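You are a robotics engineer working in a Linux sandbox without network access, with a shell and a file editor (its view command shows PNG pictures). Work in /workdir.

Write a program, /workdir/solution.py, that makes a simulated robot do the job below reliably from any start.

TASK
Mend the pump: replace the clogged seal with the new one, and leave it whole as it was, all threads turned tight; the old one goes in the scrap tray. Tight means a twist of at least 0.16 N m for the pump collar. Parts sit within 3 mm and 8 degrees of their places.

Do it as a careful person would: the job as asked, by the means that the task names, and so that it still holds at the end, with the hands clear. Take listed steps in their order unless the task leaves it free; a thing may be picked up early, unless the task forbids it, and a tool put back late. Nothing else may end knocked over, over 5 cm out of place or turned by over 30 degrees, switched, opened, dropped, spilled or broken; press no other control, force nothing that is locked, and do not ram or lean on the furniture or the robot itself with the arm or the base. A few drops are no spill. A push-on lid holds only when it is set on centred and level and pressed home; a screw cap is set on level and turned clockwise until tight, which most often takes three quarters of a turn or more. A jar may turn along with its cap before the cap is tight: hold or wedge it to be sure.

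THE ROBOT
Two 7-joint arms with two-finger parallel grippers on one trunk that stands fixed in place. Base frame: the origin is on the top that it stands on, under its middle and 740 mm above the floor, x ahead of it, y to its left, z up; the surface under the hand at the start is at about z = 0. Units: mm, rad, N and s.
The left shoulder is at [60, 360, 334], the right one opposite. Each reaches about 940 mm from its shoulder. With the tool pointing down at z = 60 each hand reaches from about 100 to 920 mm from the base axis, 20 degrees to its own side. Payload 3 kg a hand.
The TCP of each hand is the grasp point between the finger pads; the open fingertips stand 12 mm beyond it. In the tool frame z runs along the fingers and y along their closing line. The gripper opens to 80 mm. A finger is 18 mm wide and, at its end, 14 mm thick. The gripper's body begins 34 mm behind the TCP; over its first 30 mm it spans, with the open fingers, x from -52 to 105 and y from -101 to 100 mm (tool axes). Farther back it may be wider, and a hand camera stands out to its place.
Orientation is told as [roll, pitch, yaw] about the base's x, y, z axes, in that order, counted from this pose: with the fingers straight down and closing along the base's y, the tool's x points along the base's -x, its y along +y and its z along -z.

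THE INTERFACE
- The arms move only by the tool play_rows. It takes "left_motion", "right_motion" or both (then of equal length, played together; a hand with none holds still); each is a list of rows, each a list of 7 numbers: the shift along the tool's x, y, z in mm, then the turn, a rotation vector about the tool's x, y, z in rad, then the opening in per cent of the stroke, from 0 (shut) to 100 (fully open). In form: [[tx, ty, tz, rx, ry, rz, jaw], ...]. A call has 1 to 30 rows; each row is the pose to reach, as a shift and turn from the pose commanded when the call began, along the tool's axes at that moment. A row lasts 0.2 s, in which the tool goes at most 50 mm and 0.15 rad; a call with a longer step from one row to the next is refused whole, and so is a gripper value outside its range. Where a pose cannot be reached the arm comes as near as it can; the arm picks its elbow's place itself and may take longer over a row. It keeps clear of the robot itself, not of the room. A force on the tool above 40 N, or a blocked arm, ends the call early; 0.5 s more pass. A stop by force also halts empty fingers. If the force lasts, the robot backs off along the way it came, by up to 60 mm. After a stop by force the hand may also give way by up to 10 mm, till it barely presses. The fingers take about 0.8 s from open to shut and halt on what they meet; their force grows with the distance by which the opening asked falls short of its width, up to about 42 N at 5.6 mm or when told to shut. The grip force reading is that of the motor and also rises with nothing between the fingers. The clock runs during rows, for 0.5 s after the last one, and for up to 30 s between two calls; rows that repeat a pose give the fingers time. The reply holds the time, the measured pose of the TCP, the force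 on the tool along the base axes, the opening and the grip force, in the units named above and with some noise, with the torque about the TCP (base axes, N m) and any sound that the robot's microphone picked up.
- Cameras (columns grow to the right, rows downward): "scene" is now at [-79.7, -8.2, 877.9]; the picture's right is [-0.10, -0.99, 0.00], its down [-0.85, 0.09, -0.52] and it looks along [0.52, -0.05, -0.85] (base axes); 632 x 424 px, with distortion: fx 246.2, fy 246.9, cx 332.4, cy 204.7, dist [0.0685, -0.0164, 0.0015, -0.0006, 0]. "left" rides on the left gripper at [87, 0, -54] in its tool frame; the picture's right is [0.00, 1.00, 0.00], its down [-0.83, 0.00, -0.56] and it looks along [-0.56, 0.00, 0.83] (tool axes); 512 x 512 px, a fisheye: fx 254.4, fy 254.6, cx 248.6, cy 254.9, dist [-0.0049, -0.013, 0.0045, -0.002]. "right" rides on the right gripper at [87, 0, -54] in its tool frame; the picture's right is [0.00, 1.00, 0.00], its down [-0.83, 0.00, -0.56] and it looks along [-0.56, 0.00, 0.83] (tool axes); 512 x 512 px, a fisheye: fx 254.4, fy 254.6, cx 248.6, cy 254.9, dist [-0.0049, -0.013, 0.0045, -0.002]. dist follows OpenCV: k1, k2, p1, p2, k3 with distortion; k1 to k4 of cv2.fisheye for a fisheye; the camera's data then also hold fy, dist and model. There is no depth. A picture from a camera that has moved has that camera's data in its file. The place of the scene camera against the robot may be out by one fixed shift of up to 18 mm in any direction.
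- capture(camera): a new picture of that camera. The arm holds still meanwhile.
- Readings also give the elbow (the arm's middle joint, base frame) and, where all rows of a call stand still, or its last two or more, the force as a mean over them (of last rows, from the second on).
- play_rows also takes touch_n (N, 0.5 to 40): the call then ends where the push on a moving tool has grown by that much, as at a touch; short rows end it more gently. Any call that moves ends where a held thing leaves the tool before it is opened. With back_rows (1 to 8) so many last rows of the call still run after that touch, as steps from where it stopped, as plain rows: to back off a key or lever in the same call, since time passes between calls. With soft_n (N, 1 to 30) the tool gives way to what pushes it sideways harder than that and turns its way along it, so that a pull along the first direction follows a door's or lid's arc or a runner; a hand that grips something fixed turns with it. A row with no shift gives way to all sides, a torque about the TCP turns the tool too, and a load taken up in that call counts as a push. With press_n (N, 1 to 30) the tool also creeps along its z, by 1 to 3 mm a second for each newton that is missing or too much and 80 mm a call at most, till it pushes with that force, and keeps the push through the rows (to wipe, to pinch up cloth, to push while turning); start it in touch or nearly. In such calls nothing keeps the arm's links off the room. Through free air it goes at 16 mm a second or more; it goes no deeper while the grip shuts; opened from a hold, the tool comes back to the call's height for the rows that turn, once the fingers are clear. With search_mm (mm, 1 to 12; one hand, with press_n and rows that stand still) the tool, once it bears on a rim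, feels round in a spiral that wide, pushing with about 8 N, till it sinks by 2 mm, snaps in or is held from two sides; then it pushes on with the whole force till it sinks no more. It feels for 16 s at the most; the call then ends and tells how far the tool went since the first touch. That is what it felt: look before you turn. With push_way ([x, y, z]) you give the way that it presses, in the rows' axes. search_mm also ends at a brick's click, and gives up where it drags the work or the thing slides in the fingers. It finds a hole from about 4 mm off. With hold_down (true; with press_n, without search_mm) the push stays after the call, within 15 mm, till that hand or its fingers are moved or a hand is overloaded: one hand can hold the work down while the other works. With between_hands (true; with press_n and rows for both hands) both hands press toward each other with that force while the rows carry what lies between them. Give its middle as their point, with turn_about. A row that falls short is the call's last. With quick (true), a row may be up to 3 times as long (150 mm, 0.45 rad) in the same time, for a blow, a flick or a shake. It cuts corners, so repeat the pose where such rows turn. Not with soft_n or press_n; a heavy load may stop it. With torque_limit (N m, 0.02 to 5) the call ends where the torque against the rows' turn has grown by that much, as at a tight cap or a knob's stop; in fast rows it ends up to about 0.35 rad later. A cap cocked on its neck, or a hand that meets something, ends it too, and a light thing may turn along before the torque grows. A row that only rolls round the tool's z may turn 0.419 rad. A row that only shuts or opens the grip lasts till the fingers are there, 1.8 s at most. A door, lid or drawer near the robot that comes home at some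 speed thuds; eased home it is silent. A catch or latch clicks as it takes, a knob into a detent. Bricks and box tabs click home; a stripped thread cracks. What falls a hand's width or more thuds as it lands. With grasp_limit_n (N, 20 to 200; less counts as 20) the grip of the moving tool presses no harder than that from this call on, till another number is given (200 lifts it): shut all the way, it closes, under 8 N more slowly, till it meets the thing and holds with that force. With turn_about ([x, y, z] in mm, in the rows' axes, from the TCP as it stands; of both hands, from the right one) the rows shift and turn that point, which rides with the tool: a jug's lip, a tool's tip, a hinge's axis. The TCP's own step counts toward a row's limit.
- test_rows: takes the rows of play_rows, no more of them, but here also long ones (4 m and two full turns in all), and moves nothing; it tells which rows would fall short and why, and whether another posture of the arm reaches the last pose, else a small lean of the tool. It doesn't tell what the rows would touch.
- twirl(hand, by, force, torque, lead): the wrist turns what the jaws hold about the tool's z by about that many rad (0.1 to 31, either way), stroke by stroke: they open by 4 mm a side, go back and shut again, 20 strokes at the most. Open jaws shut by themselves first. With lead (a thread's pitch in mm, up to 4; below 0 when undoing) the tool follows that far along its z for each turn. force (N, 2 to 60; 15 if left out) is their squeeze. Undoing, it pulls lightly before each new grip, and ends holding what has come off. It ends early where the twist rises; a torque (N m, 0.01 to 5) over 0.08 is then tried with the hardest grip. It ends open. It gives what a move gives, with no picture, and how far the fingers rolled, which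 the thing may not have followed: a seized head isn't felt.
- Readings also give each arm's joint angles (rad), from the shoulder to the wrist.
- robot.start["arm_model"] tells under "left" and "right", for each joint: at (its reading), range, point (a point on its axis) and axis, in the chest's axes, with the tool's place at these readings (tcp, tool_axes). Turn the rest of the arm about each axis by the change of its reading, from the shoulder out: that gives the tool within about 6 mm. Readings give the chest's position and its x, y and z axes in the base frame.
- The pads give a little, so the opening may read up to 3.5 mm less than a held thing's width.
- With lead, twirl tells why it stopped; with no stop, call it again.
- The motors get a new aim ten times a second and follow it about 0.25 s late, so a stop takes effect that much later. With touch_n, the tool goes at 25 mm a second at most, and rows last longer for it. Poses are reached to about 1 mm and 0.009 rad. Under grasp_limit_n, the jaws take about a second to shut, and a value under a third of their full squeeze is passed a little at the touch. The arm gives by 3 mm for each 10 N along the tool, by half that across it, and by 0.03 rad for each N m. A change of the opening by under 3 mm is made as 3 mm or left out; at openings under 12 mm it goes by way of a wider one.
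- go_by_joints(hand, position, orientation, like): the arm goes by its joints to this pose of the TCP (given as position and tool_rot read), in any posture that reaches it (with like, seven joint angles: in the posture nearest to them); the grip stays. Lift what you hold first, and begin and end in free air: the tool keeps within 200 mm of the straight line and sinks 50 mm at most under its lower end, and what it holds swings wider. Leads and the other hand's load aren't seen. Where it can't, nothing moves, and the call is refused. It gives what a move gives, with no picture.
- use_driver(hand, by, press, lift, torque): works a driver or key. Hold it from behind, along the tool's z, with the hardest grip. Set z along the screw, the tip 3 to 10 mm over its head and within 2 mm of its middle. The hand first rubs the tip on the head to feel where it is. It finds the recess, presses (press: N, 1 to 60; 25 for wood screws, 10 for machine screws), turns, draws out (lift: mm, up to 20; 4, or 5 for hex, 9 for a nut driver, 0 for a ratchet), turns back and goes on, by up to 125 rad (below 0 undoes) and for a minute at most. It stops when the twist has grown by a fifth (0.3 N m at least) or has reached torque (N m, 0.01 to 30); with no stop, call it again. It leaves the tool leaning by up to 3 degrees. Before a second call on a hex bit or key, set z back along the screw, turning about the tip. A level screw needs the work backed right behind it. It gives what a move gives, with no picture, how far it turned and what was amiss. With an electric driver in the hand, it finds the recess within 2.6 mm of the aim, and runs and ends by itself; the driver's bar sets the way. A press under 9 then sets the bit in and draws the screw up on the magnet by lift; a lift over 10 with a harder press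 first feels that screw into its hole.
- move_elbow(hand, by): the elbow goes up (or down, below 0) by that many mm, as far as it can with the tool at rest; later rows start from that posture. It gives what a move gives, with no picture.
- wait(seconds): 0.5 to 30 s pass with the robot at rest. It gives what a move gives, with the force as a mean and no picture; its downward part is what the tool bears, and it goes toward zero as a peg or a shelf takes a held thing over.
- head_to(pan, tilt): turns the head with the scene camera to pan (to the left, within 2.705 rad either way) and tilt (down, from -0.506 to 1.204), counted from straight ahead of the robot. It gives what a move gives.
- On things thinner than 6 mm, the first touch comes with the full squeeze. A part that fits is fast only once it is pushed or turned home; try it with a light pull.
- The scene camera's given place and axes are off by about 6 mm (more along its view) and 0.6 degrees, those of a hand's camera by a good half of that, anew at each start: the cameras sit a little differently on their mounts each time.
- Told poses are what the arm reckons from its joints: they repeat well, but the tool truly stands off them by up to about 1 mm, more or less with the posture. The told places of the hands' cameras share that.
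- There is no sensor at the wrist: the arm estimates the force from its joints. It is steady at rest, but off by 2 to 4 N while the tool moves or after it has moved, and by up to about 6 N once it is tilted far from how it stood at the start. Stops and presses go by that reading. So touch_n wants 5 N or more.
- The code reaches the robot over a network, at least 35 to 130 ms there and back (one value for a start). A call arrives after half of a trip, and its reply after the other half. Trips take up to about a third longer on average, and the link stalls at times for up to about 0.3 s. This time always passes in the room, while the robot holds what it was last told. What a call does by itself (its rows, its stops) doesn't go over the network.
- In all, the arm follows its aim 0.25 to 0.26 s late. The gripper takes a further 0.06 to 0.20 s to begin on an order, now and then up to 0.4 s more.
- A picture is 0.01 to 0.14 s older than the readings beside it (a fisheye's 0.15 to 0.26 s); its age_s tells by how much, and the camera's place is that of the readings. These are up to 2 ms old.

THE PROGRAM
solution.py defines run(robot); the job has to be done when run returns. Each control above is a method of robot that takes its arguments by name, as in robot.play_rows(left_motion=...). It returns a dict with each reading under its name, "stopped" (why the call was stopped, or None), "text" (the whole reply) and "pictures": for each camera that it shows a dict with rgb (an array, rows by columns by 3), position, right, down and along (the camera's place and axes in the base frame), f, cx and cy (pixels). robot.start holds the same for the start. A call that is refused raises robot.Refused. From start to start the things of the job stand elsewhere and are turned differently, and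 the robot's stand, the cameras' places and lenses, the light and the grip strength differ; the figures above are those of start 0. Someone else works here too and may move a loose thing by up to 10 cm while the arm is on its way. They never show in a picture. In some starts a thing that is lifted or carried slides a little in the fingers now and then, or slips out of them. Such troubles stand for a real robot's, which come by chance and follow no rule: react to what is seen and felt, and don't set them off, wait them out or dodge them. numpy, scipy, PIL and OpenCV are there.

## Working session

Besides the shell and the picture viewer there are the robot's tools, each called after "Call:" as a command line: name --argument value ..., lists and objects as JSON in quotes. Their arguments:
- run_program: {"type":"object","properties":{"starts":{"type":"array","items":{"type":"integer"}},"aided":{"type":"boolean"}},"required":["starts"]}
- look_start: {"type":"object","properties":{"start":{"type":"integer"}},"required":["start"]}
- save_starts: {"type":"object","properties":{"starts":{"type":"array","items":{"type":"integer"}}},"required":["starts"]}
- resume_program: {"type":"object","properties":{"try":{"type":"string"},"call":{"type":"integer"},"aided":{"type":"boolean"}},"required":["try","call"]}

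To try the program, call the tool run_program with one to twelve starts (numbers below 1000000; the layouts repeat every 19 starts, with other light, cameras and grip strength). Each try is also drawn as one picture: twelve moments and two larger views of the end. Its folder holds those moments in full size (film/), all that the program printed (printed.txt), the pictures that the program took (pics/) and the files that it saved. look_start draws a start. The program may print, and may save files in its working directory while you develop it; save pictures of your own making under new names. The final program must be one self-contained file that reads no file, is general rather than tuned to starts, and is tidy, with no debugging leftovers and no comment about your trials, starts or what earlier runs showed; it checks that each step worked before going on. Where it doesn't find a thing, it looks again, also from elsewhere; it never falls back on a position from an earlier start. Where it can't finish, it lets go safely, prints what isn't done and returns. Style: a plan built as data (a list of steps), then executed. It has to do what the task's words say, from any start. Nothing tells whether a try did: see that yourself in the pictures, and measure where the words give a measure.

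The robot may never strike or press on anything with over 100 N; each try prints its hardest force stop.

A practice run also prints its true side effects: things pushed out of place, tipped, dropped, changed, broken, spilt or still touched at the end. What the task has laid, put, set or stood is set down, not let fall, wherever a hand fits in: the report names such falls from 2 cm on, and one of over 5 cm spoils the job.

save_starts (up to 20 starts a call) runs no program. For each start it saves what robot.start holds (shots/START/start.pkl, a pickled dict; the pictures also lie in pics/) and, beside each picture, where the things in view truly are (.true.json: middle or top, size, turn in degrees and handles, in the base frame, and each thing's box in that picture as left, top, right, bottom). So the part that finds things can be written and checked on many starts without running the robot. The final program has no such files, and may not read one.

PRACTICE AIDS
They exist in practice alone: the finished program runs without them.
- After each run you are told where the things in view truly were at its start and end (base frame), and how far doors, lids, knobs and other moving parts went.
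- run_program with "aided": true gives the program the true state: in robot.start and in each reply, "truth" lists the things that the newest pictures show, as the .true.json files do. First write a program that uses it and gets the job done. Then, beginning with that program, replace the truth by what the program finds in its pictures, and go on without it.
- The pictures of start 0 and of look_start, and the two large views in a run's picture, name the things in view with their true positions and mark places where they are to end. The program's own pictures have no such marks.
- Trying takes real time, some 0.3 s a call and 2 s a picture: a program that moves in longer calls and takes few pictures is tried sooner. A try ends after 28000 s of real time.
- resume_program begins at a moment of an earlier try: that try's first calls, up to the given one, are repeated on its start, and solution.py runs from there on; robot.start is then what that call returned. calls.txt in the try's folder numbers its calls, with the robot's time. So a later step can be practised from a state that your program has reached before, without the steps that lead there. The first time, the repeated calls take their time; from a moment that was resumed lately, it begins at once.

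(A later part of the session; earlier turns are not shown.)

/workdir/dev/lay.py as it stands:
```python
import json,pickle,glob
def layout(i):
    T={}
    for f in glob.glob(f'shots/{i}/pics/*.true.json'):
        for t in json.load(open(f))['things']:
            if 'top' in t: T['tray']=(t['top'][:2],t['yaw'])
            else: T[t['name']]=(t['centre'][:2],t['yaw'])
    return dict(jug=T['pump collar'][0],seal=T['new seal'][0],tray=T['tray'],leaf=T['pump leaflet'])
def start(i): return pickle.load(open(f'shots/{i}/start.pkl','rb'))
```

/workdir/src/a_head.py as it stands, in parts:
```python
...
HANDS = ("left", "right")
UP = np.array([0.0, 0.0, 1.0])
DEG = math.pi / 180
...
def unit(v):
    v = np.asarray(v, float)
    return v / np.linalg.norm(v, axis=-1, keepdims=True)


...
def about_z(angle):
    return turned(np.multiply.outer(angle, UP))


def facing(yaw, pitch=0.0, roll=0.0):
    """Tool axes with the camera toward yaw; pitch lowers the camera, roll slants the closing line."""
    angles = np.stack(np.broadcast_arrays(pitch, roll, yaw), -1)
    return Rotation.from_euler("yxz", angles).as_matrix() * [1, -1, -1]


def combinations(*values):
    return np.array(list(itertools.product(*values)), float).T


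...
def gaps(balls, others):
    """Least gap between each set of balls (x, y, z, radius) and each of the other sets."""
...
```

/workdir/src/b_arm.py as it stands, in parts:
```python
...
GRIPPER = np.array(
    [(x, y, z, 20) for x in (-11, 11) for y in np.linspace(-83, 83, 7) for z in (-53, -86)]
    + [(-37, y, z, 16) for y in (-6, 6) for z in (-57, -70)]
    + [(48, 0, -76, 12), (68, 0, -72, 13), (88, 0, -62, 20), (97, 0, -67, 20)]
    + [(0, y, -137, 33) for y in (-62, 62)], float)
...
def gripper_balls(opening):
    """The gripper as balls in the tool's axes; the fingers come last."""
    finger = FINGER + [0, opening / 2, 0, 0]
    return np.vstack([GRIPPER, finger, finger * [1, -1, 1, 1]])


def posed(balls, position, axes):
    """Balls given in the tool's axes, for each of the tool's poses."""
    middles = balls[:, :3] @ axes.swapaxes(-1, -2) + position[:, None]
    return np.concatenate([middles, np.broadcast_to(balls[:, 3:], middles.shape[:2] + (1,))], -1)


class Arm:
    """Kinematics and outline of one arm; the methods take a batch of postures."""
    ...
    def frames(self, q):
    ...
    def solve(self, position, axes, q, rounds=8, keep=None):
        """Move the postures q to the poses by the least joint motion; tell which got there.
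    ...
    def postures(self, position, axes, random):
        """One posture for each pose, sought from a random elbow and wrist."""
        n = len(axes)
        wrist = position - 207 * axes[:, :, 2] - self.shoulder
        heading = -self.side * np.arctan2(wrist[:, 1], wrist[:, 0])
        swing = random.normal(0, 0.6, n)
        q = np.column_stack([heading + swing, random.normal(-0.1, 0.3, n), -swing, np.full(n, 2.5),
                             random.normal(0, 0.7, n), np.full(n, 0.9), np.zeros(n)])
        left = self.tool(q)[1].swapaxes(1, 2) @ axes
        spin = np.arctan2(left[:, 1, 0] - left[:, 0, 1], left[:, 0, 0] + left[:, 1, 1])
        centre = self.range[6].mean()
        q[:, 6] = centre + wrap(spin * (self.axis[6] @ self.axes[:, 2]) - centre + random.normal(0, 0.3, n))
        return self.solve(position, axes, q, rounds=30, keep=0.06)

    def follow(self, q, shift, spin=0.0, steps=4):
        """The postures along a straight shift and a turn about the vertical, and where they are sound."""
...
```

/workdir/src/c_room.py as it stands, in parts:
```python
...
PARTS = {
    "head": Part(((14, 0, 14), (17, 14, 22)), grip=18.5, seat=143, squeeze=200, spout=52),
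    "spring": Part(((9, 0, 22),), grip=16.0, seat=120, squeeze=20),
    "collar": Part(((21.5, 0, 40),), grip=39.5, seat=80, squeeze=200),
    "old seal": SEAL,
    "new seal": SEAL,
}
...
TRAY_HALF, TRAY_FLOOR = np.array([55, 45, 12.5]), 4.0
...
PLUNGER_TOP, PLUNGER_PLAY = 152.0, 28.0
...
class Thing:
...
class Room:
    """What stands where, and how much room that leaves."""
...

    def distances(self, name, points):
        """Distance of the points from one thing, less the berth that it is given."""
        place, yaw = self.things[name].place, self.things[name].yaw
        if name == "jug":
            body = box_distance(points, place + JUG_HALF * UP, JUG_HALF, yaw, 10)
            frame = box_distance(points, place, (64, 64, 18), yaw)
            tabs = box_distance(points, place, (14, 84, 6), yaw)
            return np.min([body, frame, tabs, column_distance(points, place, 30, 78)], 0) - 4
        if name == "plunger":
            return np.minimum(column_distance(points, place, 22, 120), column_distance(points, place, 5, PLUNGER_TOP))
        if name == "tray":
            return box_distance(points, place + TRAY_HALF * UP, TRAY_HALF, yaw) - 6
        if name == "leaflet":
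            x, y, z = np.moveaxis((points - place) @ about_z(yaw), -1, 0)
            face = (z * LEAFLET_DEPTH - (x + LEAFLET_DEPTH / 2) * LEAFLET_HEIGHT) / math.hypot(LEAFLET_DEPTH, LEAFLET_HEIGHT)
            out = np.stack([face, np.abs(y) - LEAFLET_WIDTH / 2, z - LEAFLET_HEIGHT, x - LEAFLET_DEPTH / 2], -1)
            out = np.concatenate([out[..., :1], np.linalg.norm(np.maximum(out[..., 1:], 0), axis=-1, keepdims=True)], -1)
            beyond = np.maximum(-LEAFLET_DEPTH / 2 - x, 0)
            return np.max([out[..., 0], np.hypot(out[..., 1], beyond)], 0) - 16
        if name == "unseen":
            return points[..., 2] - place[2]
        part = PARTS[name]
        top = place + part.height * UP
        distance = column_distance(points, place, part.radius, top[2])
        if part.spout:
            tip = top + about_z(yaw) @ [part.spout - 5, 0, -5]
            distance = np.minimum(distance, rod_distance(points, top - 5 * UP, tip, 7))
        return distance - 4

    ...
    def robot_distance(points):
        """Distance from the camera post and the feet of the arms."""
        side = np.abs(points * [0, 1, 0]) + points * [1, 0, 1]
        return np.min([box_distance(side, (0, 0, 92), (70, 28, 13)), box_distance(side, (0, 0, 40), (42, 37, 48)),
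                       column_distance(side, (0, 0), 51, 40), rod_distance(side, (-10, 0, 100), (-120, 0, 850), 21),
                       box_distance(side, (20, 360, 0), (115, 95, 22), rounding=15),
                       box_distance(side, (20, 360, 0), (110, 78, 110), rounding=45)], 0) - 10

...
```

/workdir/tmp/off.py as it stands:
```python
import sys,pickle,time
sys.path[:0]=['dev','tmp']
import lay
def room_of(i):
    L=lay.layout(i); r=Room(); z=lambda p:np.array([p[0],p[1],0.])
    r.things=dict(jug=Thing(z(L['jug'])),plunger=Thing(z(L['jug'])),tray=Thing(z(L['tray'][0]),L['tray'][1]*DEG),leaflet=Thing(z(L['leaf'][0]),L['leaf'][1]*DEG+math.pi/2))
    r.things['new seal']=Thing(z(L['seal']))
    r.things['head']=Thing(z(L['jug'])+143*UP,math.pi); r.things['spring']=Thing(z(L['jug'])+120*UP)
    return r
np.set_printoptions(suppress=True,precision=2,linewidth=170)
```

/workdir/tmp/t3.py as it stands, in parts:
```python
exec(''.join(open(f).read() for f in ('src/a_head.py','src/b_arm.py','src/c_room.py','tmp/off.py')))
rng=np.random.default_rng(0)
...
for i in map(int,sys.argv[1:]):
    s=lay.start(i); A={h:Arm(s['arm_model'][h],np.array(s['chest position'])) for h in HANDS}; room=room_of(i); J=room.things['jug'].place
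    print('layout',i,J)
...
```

```bash
cd /workdir; cat > src/d_plan.py <<'EOF'
# ------------------------------------------------------------------ planning of poses and ways

YAWS = np.arange(0, 360, 10) * DEG
PITCHES = np.array([0, -15, -30, -45]) * DEG
HOVER = 45.0             # how far over a grasp or a set-down the hand stops to look
PUMP = ("plunger", "head", "spring", "collar", "old seal", "new seal")


@dataclass
class Station:
    """A pose for one hand, with the postures from there out into free air."""
    hand: str
    point: np.ndarray
    axes: np.ndarray
    path: np.ndarray
    cost: float
    sweep: float = 0.0   # how far the hand can turn anticlockwise there


def other(hand):
    return HANDS[hand == "left"]


def part_balls(part, yaw):
    """Balls round an upright part, counted from the place of the TCP in a grasp."""
    balls = [(0, 0, part.height / 2 - part.grip, math.hypot(part.radius, part.height / 2))]
    if part.spout:
        balls += [(r * math.cos(yaw), r * math.sin(yaw), 0, 9) for r in (part.spout - 20, part.spout - 6)]
    return np.array(balls, float)


class Planner:
    """Finds poses and ways that keep the arms off the things and off each other."""

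    def __init__(self, start, room):
        self.room, self.random = room, np.random.default_rng(0)
        self.arms = {hand: Arm(start["arm_model"][hand], np.array(start["chest position"])) for hand in HANDS}
        self.rest = {}
        for hand, arm in self.arms.items():
            aside = np.array([[-1.8, 0.2, 1.6, 2.3, 0.0, 0.9, 0.0]])
            self.rest[hand] = arm.solve(arm.shoulder + [380, 170 * arm.side, 40], facing(math.pi), aside, 30)[0][0]

    def slack(self, hand, q, balls, touch=(), beside=None):
        """Room to spare in each posture, with the other arm at rest or in the posture beside."""
        arm = self.arms[hand]
        outline = arm.balls(q, balls)
        beside = self.rest[other(hand)] if beside is None else beside
        neighbour = self.arms[other(hand)].balls(beside[None], gripper_balls(50))
        column, moving = outline[:1, arm.link.size * 0:4], outline[:, np.sum(arm.link <= 2):]
        wrist = outline[:, np.sum(arm.link <= 4):]
        barrel = outline[:, 4:7]
        own = np.linalg.norm(wrist[:, :, None, :3] - barrel[:, None, :, :3], axis=-1) - wrist[:, :, None, 3] - barrel[:, None, :, 3]
        return np.min([self.room.slack(moving, touch, len(balls) - len(GRIPPER)), gaps(outline, neighbour)[:, 0] - 12,
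                       gaps(wrist, column)[:, 0] - 10, own.min((1, 2)) - 10], 0)

    def stations(self, hand, points, axes, costs, balls, touch, ways_out, tries=400):
        """The sound ones among the poses, cheapest first.

        Each of ways_out is a rise and a retreat along the tool, made one after the other.
        """
        arm, points = self.arms[hand], np.broadcast_to(points, (len(axes), 3))
        costs = np.broadcast_to(costs, len(axes))
        chosen = np.flatnonzero(self.room.slack(posed(balls, points, axes), touch, len(balls) - len(GRIPPER)) > 0)
        if not len(chosen):
            return []
        chosen = np.resize(self.random.permutation(chosen), tries)
        q, sound = arm.postures(points[chosen], axes[chosen], self.random)
        path = q[:, None]
        for rise, retreat in ways_out:
            chosen, path = chosen[sound], path[sound]
            if not len(chosen):
                return []
            more, sound = arm.follow(path[:, -1], rise * UP - retreat * axes[chosen, :, 2], steps=2)
            path, sound = np.concatenate([path, more[:, 1:]], 1), sound[:, -1]
        chosen, path = chosen[sound], path[sound]
        if not len(chosen):
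            return []
        slack = self.slack(hand, path.reshape(-1, 7), balls, touch).reshape(len(path), -1).min(1)
        cost = costs[chosen] + np.maximum(15 - slack, 0) + self.strain(hand, path)
        return [Station(hand, points[chosen[i]], axes[chosen[i]], path[i], cost[i]) for i in np.argsort(cost) if slack[i] > 0]

    def strain(self, hand, path):
        """The cost of postures near the joints' limits, with a low elbow or with a rolled forearm."""
        arm, q = self.arms[hand], path[:, 0]
        axes, origins = arm.frames(q)
        elbow = axes[:, 3] @ arm.point[3] + origins[:, 3]
        return (60 * np.maximum(0.12 - arm.spare(path).min(1), 0) + np.maximum(630 - elbow[:, 2], 0) / 15
                + 2 * np.abs(q[:, 4]) + 1.5 * np.abs(q[:, 2]))

    def grasps(self, hand, name, pitch, roll=0.0):
        """Stations at which the hand can take an upright part."""
        part, thing = PARTS[name], self.room.things[name]
        yaws = YAWS[np.abs(np.cos(YAWS)) > 0.7] if part.spout else YAWS
        point = thing.place + grip_height(part, pitch, roll) * UP
        touch = PUMP if thing.place[2] > 50 else (name, "table", "tray")[:2 + (thing.place[2] > 2)]
        rise = max(HOVER, PLUNGER_TOP + 12 - thing.place[2]) if thing.place[2] > 50 else HOVER
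        return self.stations(hand, point, facing(thing.yaw + yaws, pitch, roll), tilt_cost(pitch, roll),
                             gripper_balls(part.opening), touch, [(rise, 0)])

    def set_downs(self, hand, name, goal, axes, offset, yaw):
        """Stations at which a held part can be put at its goal.

        The axes are the tool's, the offset is from the part's underside to the TCP, and the yaw is the
        part's, all as they are while it is upright in the hand.
        """
        part, jug = PARTS[name], self.room.things["jug"]
        places, touch, rise, costs = jug.place[None] + part.seat * UP, PUMP, PLUNGER_TOP + 12 - part.seat, np.zeros(1)
        if goal == "tray":
            places, touch, rise = self.room.things["tray"].place[None] + TRAY_FLOOR * UP, ("tray", "table"), HOVER
        elif goal == "table":
            (places, costs), touch, rise = self.free_places(name), ("table",), HOVER
        turns = np.array([jug.yaw + math.pi - yaw]) if goal == "pump" and part.spout else YAWS
        index, turn = combinations(range(len(places)), turns)
        index, turn = index.astype(int), about_z(turn)
        load = part_balls(part, yaw)
        load[:, :3] = (load[:, :3] + part.grip * UP - offset) @ axes
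        balls = np.vstack([gripper_balls(part.opening), load])
        room, self.room = self.room, self.room.without(name)
        try:
            return self.stations(hand, places[index] + turn @ offset, turn @ axes, costs[index], balls, touch + (name,),
                                 [(max(rise, HOVER), 0)], tries=min(900, 12 * len(index)))
        finally:
            self.room = room

    def free_places(self, name):
        """Places on the table with room for a part, and what each costs."""
        part, jug = PARTS[name], self.room.things["jug"]
        x, y = combinations(np.arange(90, 440, 15), np.arange(-300, 301, 15))
        places = np.column_stack([x, y, np.zeros(len(x))])
        room = self.room.without(name)
        spare = np.min([room.distances(thing, places + 10 * UP) for thing in room.things]
                       + [room.robot_distance(places + 10 * UP)], 0) - max(part.radius, part.spout - 15)
        costs = np.linalg.norm(places - jug.place, axis=1) / 12 + np.maximum(60 - spare, 0) / 3
        best = [i for i in np.argsort(costs) if spare[i] > 28][:250]
        return places[best], costs[best]

    def transfer(self, name, goal, postures):
        """The best grasp from which a part can be brought to its goal, or None."""
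        part, thing = PARTS[name], self.room.things[name]
        leans = [(pitch, 0.0) for pitch in PITCHES]
        if goal == "table":
            leans += [(pitch, roll * DEG) for roll in (10, -10, 16, -16) for pitch in PITCHES[:3]]
        best, least = None, np.inf
        for pitch, roll in leans[:1] if name == "collar" and goal == "pump" else leans:
            if least < tilt_cost(pitch, roll) + 20:
                continue
            for hand in HANDS:
                grasps = self.grasps(hand, name, pitch, roll)
                for grasp in grasps:
                    grasp.cost += np.abs(grasp.path[-1] - postures[hand]).max()
                grasps.sort(key=lambda station: station.cost)
                for grasp in grasps[:4 if part.spout else 1]:
                    ends = self.set_downs(hand, name, goal, grasp.axes, grasp.point - thing.place, thing.yaw)
                    if ends and grasp.cost + ends[0].cost < least:
                        best, least = grasp, grasp.cost + ends[0].cost
        return best

    def strokes(self, hand):
        """The station on the collar from which the hand can turn it farthest, or None."""
        arm, part = self.arms[hand], PARTS["collar"]
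        point = self.room.things["jug"].place + (part.seat + part.grip) * UP
        balls, rise, step = gripper_balls(part.opening), PLUNGER_TOP + 12 - part.seat, 0.25
        found = self.stations(hand, point, facing(YAWS), 0, balls, PUMP, [(rise, 0)], tries=250)
        if not found:
            return None
        sound = True
        for end in (0, -1):
            path, fine = arm.follow(np.array([station.path[end] for station in found]), np.zeros(3), 16 * step, 16)
            roomy = self.slack(hand, path.reshape(-1, 7), balls, PUMP).reshape(len(path), -1) > 0
            sound = sound & fine & roomy & (arm.spare(path) > 0.03)
        sweeps = (np.cumprod(sound, 1).sum(1) - 1) * step
        best = np.argmin([station.cost + 60 / max(sweep, 0.01) for station, sweep in zip(found, sweeps)])
        return replace(found[best], sweep=sweeps[best], cost=found[best].cost + 60 / max(sweeps[best], 0.01))

    def pulls(self):
        """Pairs of stations, best first: one hand pulls the head off while the other holds the jug down."""
        things, part = self.room.things, PARTS["head"]
        head, jug, pairs = things["head"], things["jug"], []
        side, yaw, pitch, roll = combinations(YAWS[::2], YAWS[::2], np.array([-50, -35, 30, 45]) * DEG, np.array([-35, 0, 35]) * DEG)
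        press = facing(yaw, pitch, roll)
        tips = jug.place + np.column_stack([38 * np.cos(side), 38 * np.sin(side), np.full(len(side), 83)]) - 3 * press[:, :, 2]
        lean = 12 * (1 + press[:, 2, 2])
        for hand in HANDS:
            yaws, pitches = combinations(YAWS[np.abs(np.cos(YAWS)) > 0.7], PITCHES)
            pullers = self.stations(hand, head.place + part.grip * UP, facing(head.yaw + yaws, pitches), tilt_cost(pitches, 0),
                                    gripper_balls(part.opening), PUMP, [(PLUNGER_PLAY, 0), (30, 0)], tries=1000)[:120]
            things["head"] = Thing(head.place + PLUNGER_PLAY * UP, head.yaw)
            holders = self.stations(other(hand), tips, press, lean, gripper_balls(0), ("jug",), [(14, 0), (20, 60)], tries=3000)[:300]
            things["head"] = head
            if not pullers or not holders:
                continue
            upper, lower = (np.array([station.path for station in stations]) for stations in (pullers, holders))
            gap = np.min([gaps(self.arms[hand].balls(upper[:, i], gripper_balls(34)), self.arms[other(hand)].balls(lower[:, k], gripper_balls(0)))
                          for i, k in ((2, 0), (2, 2), (2, 4), (4, 0))], 0)
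            cost = np.add.outer([s.cost for s in pullers], [s.cost for s in holders]) + np.maximum(35 - gap, 0)
            pairs += [(cost[i, k], pullers[i], holders[k]) for i, k in np.argwhere(gap > 16)]
        return [pair[1:] for pair in sorted(pairs, key=lambda pair: pair[0])[:20]]

    def route(self, hand, start, goal, balls, beside):
        """Postures that lead from start to goal through free air, as low as may be; None if there are none."""
        arm = self.arms[hand]
        floor = min(0, self.slack(hand, np.array([start, goal]), balls, beside=beside).min()) - 1

        def clear(a, b):
            between = np.linspace(a, b, 2 + int(np.abs(b - a).max() / 0.04))
            return self.slack(hand, between, balls, beside=beside).min() > floor

        def above(q):
            path, sound = arm.follow(q[None], 320 * UP, steps=8)
            return list(itertools.takewhile(lambda top: clear(q, top), path[0, sound[0]]))

        if clear(start, goal):
            return [goal]
        outs, ins = above(start), above(goal)
        for i, k in sorted(itertools.product(range(len(outs)), range(len(ins))), key=sum):
            if clear(outs[i], ins[k]):
                return [outs[i]] * (i > 0) + [ins[k]] * (k > 0) + [goal]
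        for spread in (0.25, 0.5, 0.8):
            a, b = outs[len(outs) // 2], ins[len(ins) // 2]
            vias = (a + b) / 2 + self.random.normal(0, spread, (300, 7))
            vias = vias[(arm.spare(vias) > 0) & (self.slack(hand, vias, balls, beside=beside) > 15)]
            for via in vias[np.argsort(np.abs(vias - (a + b) / 2).sum(1))][:80]:
                if clear(a, via) and clear(via, b):
                    return [a, via, b, goal]
        return None


def grip_height(part, pitch, roll):
    """Height of the TCP over a part's underside that keeps the leaning fingertips off the table."""
    tips = 12 * math.cos(pitch) * math.cos(roll) + 9 * abs(math.sin(pitch)) + (part.radius + 19) * abs(math.sin(roll))
    return max(part.grip, tips + 1.5)


def tilt_cost(pitch, roll):
    return (0.6 * np.abs(pitch) + 5 * np.abs(roll)) / DEG


EOF
python3 - <<'EOF'
s=open('/workdir/src/c_room.py').read()
s=s.replace('''    def distances(self, name, points):''','''    def without(self, name):
        return Room({key: thing for key, thing in self.things.items() if key != name})

    def distances(self, name, points):''').replace('grip=39.5','grip=41.0')
open('/workdir/src/c_room.py','w').write(s)
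EOF
cat > tmp/t4.py <<'EOF'
exec(''.join(open(f).read() for f in ('src/a_head.py','src/b_arm.py','src/c_room.py','src/d_plan.py','tmp/off.py')))
def ang(R):
    return np.round(Rotation.from_matrix(R*[1,-1,-1]).as_euler('yxz')[[2,0,1]]/DEG)
for i in map(int,sys.argv[1:]):
    s=lay.start(i); room=room_of(i); P=Planner(s,room); J=room.things['jug'].place; t0=time.time()
    Q=dict(P.rest)
    def show(tag,st,balls=gripper_balls(50),beside=None):
        if st is None: print('  ',tag,'NONE !!!!!'); return
        r=P.route(st.hand,Q[st.hand],st.path[-1],balls,beside); Q[st.hand]=st.path[-1]
        print('  %-14s %-5s'%(tag,st.hand),st.point.round(),ang(st.axes),'c%.0f'%st.cost,st.path[0],'sw',st.sweep,'route',len(r) if r else 'NONE !!!!','%.0fs'%(time.time()-t0))
    print('layout',i,J)
    pr=P.pulls()
    if not pr: print('no pull'); continue
    a,b=pr[0]; show('pull',a); show('hold',b,gripper_balls(0),a.path[2]); Q[b.hand]=P.rest[b.hand]
    def put(name,goal,g):
        th=room.things[name]
        e=P.set_downs(g.hand,name,goal,g.axes,g.point-th.place,th.yaw)
        room.things.pop(name)
        if not e: print('   no set down !!!!',name); return
        e=min(e[:60],key=lambda st:st.cost+2*np.abs(st.path[-1]-Q[g.hand]).max())
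        show(' > '+goal,e); T=e.axes@g.axes.T
        if goal!='pump' or name in('head','spring'): room.things[name]=Thing(e.point-T@(g.point-th.place),th.yaw+math.atan2(T[1,0],T[0,0]))
    def move(name,goal):
        g=P.transfer(name,goal,Q)
        if g is None and goal!='table':
            print('   via table'); move(name,'table'); g=P.transfer(name,goal,Q)
        if g is None: print('   NO TRANSFER !!!!',name); return
        Q[other(g.hand)]=P.rest[other(g.hand)]
        show(name,g); put(name,goal,g)
    put('head','table',a); move('spring','table')
    st=min(filter(None,map(P.strokes,HANDS)),key=lambda s:s.cost); show('strokes',st)
    room.things['collar']=Thing(J+80*UP); put('collar','table',st)
    room.things['old seal']=Thing(J+101*UP); move('old seal','tray'); move('new seal','pump'); move('collar','pump'); move('spring','pump'); move('head','pump')
EOF
python3 tmp/t4.py 0 6 9
```

```text
layout 0 [120. 100.   0.]
  pull           right [120. 100. 162.] [-150.    0.    0.] c5 [-0.05  0.5   1.44  2.47 -0.76  0.76  1.45] sw 0.0 route 1 9s
  hold           left  [152. 125.  85.] [40. 45. 35.] c14 [ 0.62  0.15  0.14  2.8   0.83  1.06 -2.16] sw 0.0 route 3 10s
   > table       right [240. -75.  18.] [160.   0.   0.] c26 [ 0.84  0.32  0.01  2.82 -0.62  0.01  1.82] sw 0.0 route 2 11s
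  spring         right [120. 100. 136.] [-160.    0.    0.] c4 [ 0.23  0.31  1.15  2.5  -0.53  0.58  1.47] sw 0.0 route 1 12s
   > table       right [255.   0.  16.] [-170.    0.    0.] c23 [ 0.98  0.39  0.06  2.64 -0.19  0.12  1.04] sw 0.0 route 1 12s
  strokes        right [120. 100. 121.] [-140.    0.    0.] c28 [ 1.02  0.17  0.41  2.52 -0.14  0.47  0.85] sw 4.0 route 1 13s
   > table       right [210. 240.  41.] [-170.    0.    0.] c23 [ 1.41  0.67 -0.09  1.93  0.1   0.55  1.08] sw 0.0 route 1 13s
  old seal       right [120. 100. 121.] [-160.    0.    0.] c14 [ 1.07  0.16  0.36  2.52 -0.13  0.47  1.18] sw 0.0 route 1 14s
   > tray        right [ 150. -220.   24.] [60.  0.  0.] c12 [ 0.65  0.27  0.06  2.9  -2.6   0.03 -0.87] sw 0.0 route 1 14s
  new seal       right [139. -52.  20.] [-60.   0.   0.] c11 [ 1.3   0.28 -0.04  2.91 -0.23 -0.05 -0.61] sw 0.0 route 4 14s
   > pump        right [120. 100. 121.] [-50.   0.   0.] c13 [ 1.06  0.16  0.36  2.52 -0.13  0.47 -0.74] sw 0.0 route 1 14s
   via table
  collar         right [210. 240.  41.] [-60.   0.   0.] c7 [ 1.32  0.66  0.01  1.93 -0.01  0.55 -0.76] sw 0.0 route 1 18s
   > table       right [240.  75.  41.] [-20.   0.   0.] c23 [ 1.34  0.4  -0.13  2.47  0.19  0.29 -1.75] sw 0.0 route 1 19s
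   NO TRANSFER !!!! collar
  spring         right [255.   0.  16.] [-40.   0.   0.] c11 [ 1.06  0.39  0.01  2.64 -0.03  0.11 -1.35] sw 0.0 route 1 20s
   > pump        right [120. 100. 136.] [-130.    0.    0.] c4 [ 0.16  0.37  1.21  2.49 -0.62  0.61  1.01] sw 0.0 route 2 20s
  head           right [240. -75.  18.] [150.   0.   0.] c6 [ 0.99  0.3  -0.    2.85 -0.08 -0.02  1.59] sw 0.0 route 3 20s
   > pump        right [120. 100. 162.] [-160.    0.    0.] c11 [ 1.14  0.05  0.3   2.52 -0.03  0.58  1.11] sw 0.0 route 1 20s
layout 6 [120. 200.   0.]
no pull
layout 9 [120. 100.   0.]
  pull           right [120. 100. 162.] [-150.    0.    0.] c5 [-0.05  0.5   1.44  2.47 -0.76  0.76  1.46] sw 0.0 route 1 10s
  hold           left  [152. 125.  85.] [40. 45. 35.] c14 [ 0.62  0.15  0.14  2.8   0.83  1.06 -2.16] sw 0.0 route 3 11s
   > table       right [ 375. -210.   18.] [-140.    0.    0.] c37 [ 0.28  0.32  0.04  2.8  -0.52  0.03  0.14] sw 0.0 route 2 11s
  spring         right [120. 100. 136.] [20.  0.  0.] c5 [ 0.25  0.3   1.14  2.5  -0.51  0.57 -1.69] sw 0.0 route 2 13s
   > table       right [180. 225.  16.] [90.  0.  0.] c23 [ 1.17  0.69  0.18  1.99 -0.25  0.48 -3.17] sw 0.0 route 1 14s
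  strokes        right [120. 100. 121.] [-130.    0.    0.] c28 [ 1.04  0.17  0.38  2.52 -0.14  0.47  0.67] sw 4.0 route 1 14s
   > table       right [  90. -165.   41.] [90.  0.  0.] c31 [ 1.49  0.2   0.27  2.9   2.24 -0.07  1.08] sw 0.0 route 4 15s
  old seal       right [120. 100. 121.] [-120.    0.    0.] c16 [ 1.06  0.16  0.36  2.52 -0.13  0.47  0.49] sw 0.0 route 4 15s
   > tray        right [197. -54.  24.] [-120.    0.    0.] c5 [ 1.15  0.28 -0.    2.87  0.01 -0.    0.1 ] sw 0.0 route 1 16s
  new seal       right [ 5. 99. 20.] [-50. -45.   0.] c51 [ 2.56  0.94 -0.77  1.93  0.28  1.24 -0.68] sw 0.0 route NONE !!!! 18s
   > pump        right [120. 100. 121.] [170. -45.   0.] c9 [1.21 0.27 0.01 2.37 1.   0.97 0.61] sw 0.0 route NONE !!!! 19s
   via table
  collar         left  [  90. -165.   41.] [130.   0.   0.] c10 [ 1.01  0.55  0.45  2.25 -0.55  0.44  1.03] sw 0.0 route 3 23s
   > table       left  [ 225. -195.   41.] [160.   0.   0.] c32 [ 1.06  0.6   0.21  2.08 -0.25  0.49  1.11] sw 0.0 route 1 24s
   NO TRANSFER !!!! collar
  spring         right [180. 225.  16.] [90.  0.  0.] c11 [ 1.36  0.68  0.01  2.   -0.02  0.47 -3.33] sw 0.0 route 3 25s
   > pump        right [120. 100. 136.] [70.  0.  0.] c4 [ 0.14  0.39  1.23  2.48 -0.66  0.63 -2.46] sw 0.0 route 1 25s
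  head           right [ 375. -210.   18.] [-0.  0.  0.] c4 [ 0.44  0.32  0.    2.82 -0.01  0.01 -2.69] sw 0.0 route 2 26s
   > pump        right [120. 100. 162.] [-10.   0.   0.] c3 [ 0.05  0.25  1.35  2.5  -0.43  0.63 -1.22] sw 0.0 route 2 26s
```

```bash
cd /workdir; python3 - <<'EOF'
s=open('src/b_arm.py').read()
s=s.replace('''        q = np.column_stack([heading + swing, random.normal(-0.1, 0.3, n), -swing, np.full(n, 2.5),
                             random.normal(0, 0.7, n), np.full(n, 0.9), np.zeros(n)])''','''        roll = np.where(random.random(n) < 0.6, random.normal(0, 0.6, n), random.uniform(-2.6, 2.6, n))
        q = np.column_stack([heading + swing, random.normal(0, 0.3, n), -swing, np.full(n, 2.6),
                             roll, 0.9 - 0.25 * np.abs(roll), np.zeros(n)])''')
open('src/b_arm.py','w').write(s)
s=open('src/d_plan.py').read()
s=s.replace('''part.seat * UP, PUMP, PLUNGER_TOP''','''part.seat * UP, PUMP + ("jug",), PLUNGER_TOP''')
open('src/d_plan.py','w').write(s)
EOF
cat > tmp/t5.py <<'EOF'
exec(''.join(open(f).read() for f in ('src/a_head.py','src/b_arm.py','src/c_room.py','src/d_plan.py','tmp/off.py')))
def ang(R):
    return np.round(Rotation.from_matrix(R*[1,-1,-1]).as_euler('yxz')[[2,0,1]]/DEG)
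i=6; s=lay.start(i); room=room_of(i); self=Planner(s,room)
things, part = self.room.things, PARTS["head"]
head, jug, pairs = things["head"], things["jug"], []
side, yaw, pitch, roll = combinations(YAWS[::2], YAWS[::2], np.array([-60,-50, -35,0, 30, 45]) * DEG, np.array([-45,-30, 0, 30,45]) * DEG)
press = facing(yaw, pitch, roll)
tips = jug.place + np.column_stack([38 * np.cos(side), 38 * np.sin(side), np.full(len(side), 83)]) - 3 * press[:, :, 2]
lean = 12 * (1 + press[:, 2, 2])
for hand in HANDS:
    yaws, pitches = combinations(YAWS[np.abs(np.cos(YAWS)) > 0.7], np.r_[PITCHES,15*DEG])
    pullers = self.stations(hand, head.place + part.grip * UP, facing(head.yaw + yaws, pitches), tilt_cost(pitches, 0)/3,
                            gripper_balls(part.opening), PUMP, [(PLUNGER_PLAY, 0), (30, 0)], tries=3000)[:400]
    things["head"] = Thing(head.place + PLUNGER_PLAY * UP, head.yaw)
    holders = self.stations(other(hand), tips, press, lean, gripper_balls(0), ("jug",), [(14, 0), (20, 40)], tries=8000)[:900]
    things["head"] = head
    print(hand,len(pullers),len(holders))
    if not pullers or not holders: continue
    upper, lower = (np.array([station.path for station in stations]) for stations in (pullers, holders))
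    G=[gaps(self.arms[hand].balls(upper[:, i], gripper_balls(34)), self.arms[other(hand)].balls(lower[:, k], gripper_balls(0))) for i, k in ((2, 0), (2, 2), (2, 4), (4, 0))]
    gap=np.min(G,0)
    cost = np.add.outer([s.cost for s in pullers], [s.cost for s in holders]) + np.maximum(35 - gap, 0)+100*(gap<12)
    for f in np.argsort(cost.ravel())[:6]:
        a,b=np.unravel_index(f,cost.shape); p,h=pullers[a],holders[b]
        print('%.0f'%cost[a,b],[int(g[a,b]) for g in G],ang(p.axes),'%.0f'%p.cost,p.path[0],'|',h.point.round(),ang(h.axes),'%.0f'%h.cost,h.path[0])
EOF
time python3 tmp/t5.py
```

```text
left 67 900
193 [10, -1, -14, 26] [140. -45.   0.] 22 [ 2.1  -0.9  -1.37  2.91 -0.51  1.42  0.85] | [140. 165.  85.] [-60.  45.   0.] 21 [ 0.22  0.88  0.96  2.53 -0.18 -0.3  -1.06]
193 [10, -1, -14, 26] [140. -45.   0.] 22 [ 2.1  -0.92 -1.38  2.9  -0.52  1.43  0.86] | [140. 165.  85.] [-60.  45.   0.] 21 [ 0.22  0.88  0.96  2.53 -0.18 -0.3  -1.06]
193 [10, -1, -14, 26] [140. -45.   0.] 22 [ 2.1  -0.92 -1.38  2.9  -0.52  1.43  0.86] | [140. 165.  85.] [-60.  45.   0.] 21 [ 0.22  0.88  0.96  2.53 -0.18 -0.3  -1.06]
194 [10, -1, -14, 26] [140. -45.   0.] 22 [ 2.11 -0.92 -1.38  2.9  -0.52  1.43  0.86] | [140. 165.  85.] [-60.  45.   0.] 21 [ 0.22  0.88  0.96  2.53 -0.18 -0.3  -1.06]
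194 [10, -1, -14, 26] [140. -45.   0.] 22 [ 2.11 -0.93 -1.39  2.9  -0.52  1.44  0.87] | [140. 165.  85.] [-60.  45.   0.] 21 [ 0.22  0.88  0.96  2.53 -0.18 -0.3  -1.06]
194 [10, -1, -14, 26] [140. -45.   0.] 22 [ 2.11 -0.94 -1.39  2.9  -0.53  1.44  0.88] | [140. 165.  85.] [-60.  45.   0.] 21 [ 0.22  0.88  0.96  2.53 -0.18 -0.3  -1.06]
right 400 900
41 [36, 27, 38, 25] [160. -45.   0.] 13 [ 1.29  0.34 -0.    2.15  1.06  0.94  0.85] | [ 88. 175.  84.] [ 40. -60. -45.] 18 [ 2.02  0.26  0.05  2.83 -0.75  1.26  0.83]
41 [36, 27, 38, 25] [160. -45.   0.] 13 [1.28 0.34 0.01 2.15 1.06 0.94 0.85] | [ 88. 175.  84.] [ 40. -60. -45.] 18 [ 2.02  0.26  0.05  2.83 -0.75  1.26  0.83]
41 [36, 27, 38, 25] [160. -45.   0.] 13 [ 1.3   0.34 -0.02  2.15  1.07  0.95  0.84] | [ 88. 175.  84.] [ 40. -60. -45.] 18 [ 2.02  0.26  0.05  2.83 -0.75  1.26  0.83]
41 [36, 27, 38, 25] [160. -45.   0.] 13 [1.22 0.34 0.07 2.15 1.04 0.92 0.86] | [ 88. 175.  84.] [ 40. -60. -45.] 18 [ 2.02  0.26  0.05  2.83 -0.75  1.26  0.83]
41 [36, 27, 38, 25] [160. -45.   0.] 14 [ 1.37  0.34 -0.1   2.15  1.09  0.97  0.83] | [ 88. 175.  84.] [ 40. -60. -45.] 18 [ 2.02  0.26  0.05  2.83 -0.75  1.26  0.83]
41 [36, 27, 38, 25] [160. -45.   0.] 14 [ 1.42  0.34 -0.15  2.14  1.1   0.98  0.83] | [ 88. 175.  84.] [ 40. -60. -45.] 18 [ 2.02  0.26  0.05  2.83 -0.75  1.26  0.83]
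real	0m55.665s
user	1m37.921s
sys	0m1.331s
```

```bash
cd /workdir; python3 - <<'EOF'
s=open('src/d_plan.py').read()
s=s.replace('''        chosen, path = chosen[sound], path[sound]
        if not len(chosen):
            return []
        slack =''','''        chosen, path = chosen[sound], path[sound]
        if not len(chosen):
            return []
        distinct = np.unique(np.column_stack([chosen, np.round(path[:, 0, :5] / 0.4)]), axis=0, return_index=True)[1]
        chosen, path = chosen[distinct], path[distinct]
        slack =''')
open('src/d_plan.py','w').write(s)
s=open('tmp/t5.py').read()
s=s.replace('''np.column_stack([38 * np.cos(side), 38 * np.sin(side), np.full(len(side), 83)])''','''np.column_stack([np.clip(54 * np.cos(side),-38,38), np.clip(54 * np.sin(side),-38,38), np.full(len(side), 83)])''').replace('np.clip(54 * np.cos(side),-38,38), np.clip(54 * np.sin(side),-38,38)','38*np.cos(side)/np.maximum(abs(np.cos(side)),abs(np.sin(side))), 38*np.sin(side)/np.maximum(abs(np.cos(side)),abs(np.sin(side)))').replace('YAWS[::2], YAWS[::2]','np.arange(16)*math.pi/8, YAWS[::2]').replace('[:400]','[:150]').replace('[:900]','[:500]').replace('[:6]:','[:60:6]:')
s+='''
    import collections
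    print(sorted(collections.Counter((int(np.round(math.atan2(-h.axes[1,2],-h.axes[0,2])/DEG/20)*20)) for h in holders).items()))
'''
open('tmp/t5.py','w').write(s)
EOF
time python3 tmp/t5.py
```

```text
left 7 500
179 [5, -4, -5, 18] [140. -45.   0.] 22 [ 2.11 -0.94 -1.39  2.9  -0.53  1.44  0.88] | [159. 159.  84.] [140. -50. -45.] 16 [ 0.5   0.54  0.71  2.38  2.31  0.63 -0.92]
186 [13, 0, -6, 20] [140. -45.   0.] 23 [ 0.16 -0.48  0.93  2.91  0.5   1.42 -0.13] | [158. 159.  84.] [120. -60. -45.] 22 [ 1.3   0.41 -0.02  2.49  2.65  1.   -0.73]
187 [13, 1, -8, 29] [140. -45.   0.] 22 [ 2.11 -0.94 -1.39  2.9  -0.53  1.44  0.88] | [137. 160.  85.] [-60.  45.   0.] 21 [ 0.36  0.78  0.72  2.48 -0.78 -0.36 -0.46]
189 [2, -5, -7, 16] [150. -45.   0.] 31 [ 2.05 -1.34 -1.55  2.9  -0.75  1.61  1.21] | [159. 159.  84.] [140. -50. -45.] 16 [ 0.5   0.54  0.71  2.38  2.31  0.63 -0.92]
191 [0, -9, 2, 14] [140. -45.   0.] 23 [ 0.16 -0.48  0.93  2.91  0.5   1.42 -0.13] | [137. 160.  84.] [140. -60. -45.] 23 [ 0.67  0.51  0.52  2.41  2.14  0.85 -0.75]
193 [-17, -17, -5, -16] [140. -45.   0.] 23 [ 0.16 -0.48  0.93  2.91  0.5   1.42 -0.13] | [159. 159.  84.] [140. -50. -45.] 17 [ 2.16  0.59 -0.85  2.48  2.44  1.15 -0.37]
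197 [-22, -25, -5, -12] [140. -45.   0.] 22 [ 2.11 -0.94 -1.39  2.9  -0.53  1.44  0.88] | [159. 159.  84.] [140. -50. -45.] 14 [ 1.53  0.41 -0.27  2.44  2.36  0.94 -0.59]
198 [-15, -18, -6, -7] [140. -45.   0.] 22 [ 2.11 -0.94 -1.39  2.9  -0.53  1.44  0.88] | [137. 159.  84.] [140. -50. -45.] 22 [ 1.91  0.46 -0.58  2.48  2.44  1.01 -0.51]
199 [2, -9, 3, 28] [150. -45.   0.] 30 [-1.09  1.29  1.6   2.9  -0.73  1.58  1.18] | [137. 160.  84.] [140. -60. -45.] 23 [ 0.67  0.51  0.52  2.41  2.14  0.85 -0.75]
199 [-19, -20, -6, -7] [140. -45.   0.] 22 [ 2.11 -0.94 -1.39  2.9  -0.53  1.44  0.88] | [137. 159.  84.] [140. -50. -45.] 21 [ 1.14  0.39  0.15  2.44  2.39  0.82 -0.73]
[(-120, 12), (-100, 8), (-80, 110), (-60, 208), (-40, 105), (-20, 19), (20, 26), (40, 12)]
right 150 500
27 [42, 32, 48, 34] [160. -45.   0.] 13 [1.19 0.34 0.1  2.15 1.03 0.92 0.86] | [ 79. 161.  84.] [ 40. -60. -45.] 11 [ 1.75  0.29  0.3   2.77 -0.79  1.33  0.86]
27 [42, 32, 48, 34] [160. -45.   0.] 14 [0.79 0.38 0.52 2.17 0.89 0.81 0.94] | [ 79. 161.  84.] [ 40. -60. -45.] 11 [ 1.75  0.29  0.3   2.77 -0.79  1.33  0.86]
28 [42, 32, 48, 34] [160. -45.   0.] 15 [0.58 0.44 0.74 2.18 0.77 0.74 1.  ] | [ 79. 161.  84.] [ 40. -60. -45.] 11 [ 1.75  0.29  0.3   2.77 -0.79  1.33  0.86]
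33 [35, 32, 47, 32] [160. -45.   0.] 13 [1.19 0.34 0.1  2.15 1.03 0.92 0.86] | [ 79. 183.  84.] [ 40. -60. -45.] 17 [ 1.81  0.27  0.28  2.83 -0.76  1.3   0.87]
33 [38, 27, 43, 28] [160. -45.   0.] 14 [ 1.41  0.34 -0.13  2.15  1.1   0.97  0.83] | [ 79. 162.  84.] [ 40. -50. -45.] 12 [ 1.93  0.17  0.16  2.89 -0.87  1.18  0.86]
34 [38, 27, 43, 44] [160. -45.   0.] 14 [ 1.41  0.34 -0.13  2.15  1.1   0.97  0.83] | [ 79. 162.  84.] [ 40. -50. -45.] 13 [ 1.55  0.2   0.51  2.88 -0.93  1.23  0.9 ]
34 [40, 30, 34, 51] [160. -45.   0.] 13 [1.19 0.34 0.1  2.15 1.03 0.92 0.86] | [ 80. 183.  84.] [ 40. -60. -30.] 16 [ 1.43  0.24  0.56  2.84 -0.76  1.28  0.62]
34 [40, 30, 34, 51] [160. -45.   0.] 14 [1.02 0.35 0.28 2.16 0.98 0.87 0.89] | [ 80. 183.  84.] [ 40. -60. -30.] 16 [ 1.43  0.24  0.56  2.84 -0.76  1.28  0.62]
35 [40, 30, 34, 51] [160. -45.   0.] 14 [0.79 0.38 0.52 2.17 0.89 0.81 0.94] | [ 80. 183.  84.] [ 40. -60. -30.] 16 [ 1.43  0.24  0.56  2.84 -0.76  1.28  0.62]
35 [38, 32, 35, 23] [160. -45.   0.] 13 [1.19 0.34 0.1  2.15 1.03 0.92 0.86] | [ 79. 161.  84.] [ 40. -60. -45.] 10 [ 2.15  0.28 -0.06  2.78 -0.72  1.26  0.79]
[(-180, 5), (-160, 15), (-120, 7), (-100, 48), (-80, 186), (-60, 171), (-40, 68)]
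real	0m14.761s
user	0m22.433s
sys	0m0.602s
```

```bash
cd /workdir; cat > tmp/viz.py <<'EOF'
def viz(P,Q,out='tmp/m1.png',views=((0,89),(180,25),(250,20)),open_=(34,0),sc=0.75):
    room=P.room; pts=[]
    g=np.stack(np.meshgrid(np.arange(-130,600,9.),np.arange(-470,470,9.),np.arange(0,500,9.),indexing='ij'),-1).reshape(-1,3)
    col=dict(jug=(40,160,40),plunger=(30,30,30),tray=(40,40,200),leaflet=(180,220,230),head=(240,240,240)); berth=dict(jug=4,tray=6,leaflet=16)
    for n in room.things:
        d=room.distances(n,g)+berth.get(n,0)
        pts+=[(*p,6,*col.get(n,(200,80,30))) for p in g[(d<=0)&(d>-10)]]
    d=room.robot_distance(g)+10; pts+=[(*p,6,90,70,70) for p in g[(d<=0)&(d>-10)]]
    for h,c,w in zip(HANDS,((60,160,255),(255,150,200)),open_):
        pts+=[(*b,*c) for b in P.arms[h].balls(np.array(Q[h])[None],gripper_balls(w))[0]]
    pts=np.array(pts); ims=[]
    for az,el in views:
        a,e=az*DEG,el*DEG; eye=np.array([math.cos(a)*math.cos(e),math.sin(a)*math.cos(e),math.sin(e)]); r=unit(np.cross(UP,eye)); u=np.cross(eye,r)
        if el>80: r,u=-r,-u
        im=np.full((620,620,3),128,np.uint8); c=pts[:,:3]-[170,100,0 if el>80 else 300]
        for k in np.argsort(c@eye+pts[:,3]*0.5):
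            xy=(int(310+c[k]@r*sc),int(310-c[k]@u*sc)); cv2.circle(im,xy,int(pts[k,3]*sc)+1,tuple(pts[k,4:]*(0.6+0.4*min(pts[k,2],400)/400)),-1)
            if pts[k,3]>6: cv2.circle(im,xy,int(pts[k,3]*sc)+1,(0,0,0),1)
        ims.append(im)
    return np.hstack(ims)
EOF
cat > tmp/t6.py <<'EOF'
exec(''.join(open(f).read() for f in ('src/a_head.py','src/b_arm.py','src/c_room.py','src/d_plan.py','tmp/off.py','tmp/viz.py')))
P=Planner(lay.start(6),room_of(6))
a=viz(P,dict(right=[1.19,0.34,0.1,2.15,1.03,0.92,0.86],left=[1.75,0.29,0.3,2.77,-0.79,1.33,0.86]),views=((0,89),(0,25),(270,20)),open_=(0,34))
print(P.rest)
P=Planner(lay.start(9),room_of(9))
b=viz(P,dict(right=[2.56,0.94,-0.77,1.93,0.28,1.24,-0.68],left=P.rest['left']),open_=(50,42))
cv2.imwrite('tmp/m1.png',cv2.resize(np.vstack([a,b]),None,fx=0.8,fy=0.8,interpolation=cv2.INTER_AREA))
EOF
python3 tmp/t6.py
```

```text
{'left': array([-2.56,  0.69,  2.3 ,  2.38, -0.51,  1.3 ,  0.02]), 'right': array([-2.56,  0.69,  2.3 ,  2.38, -0.51,  1.3 ,  0.02])}
```

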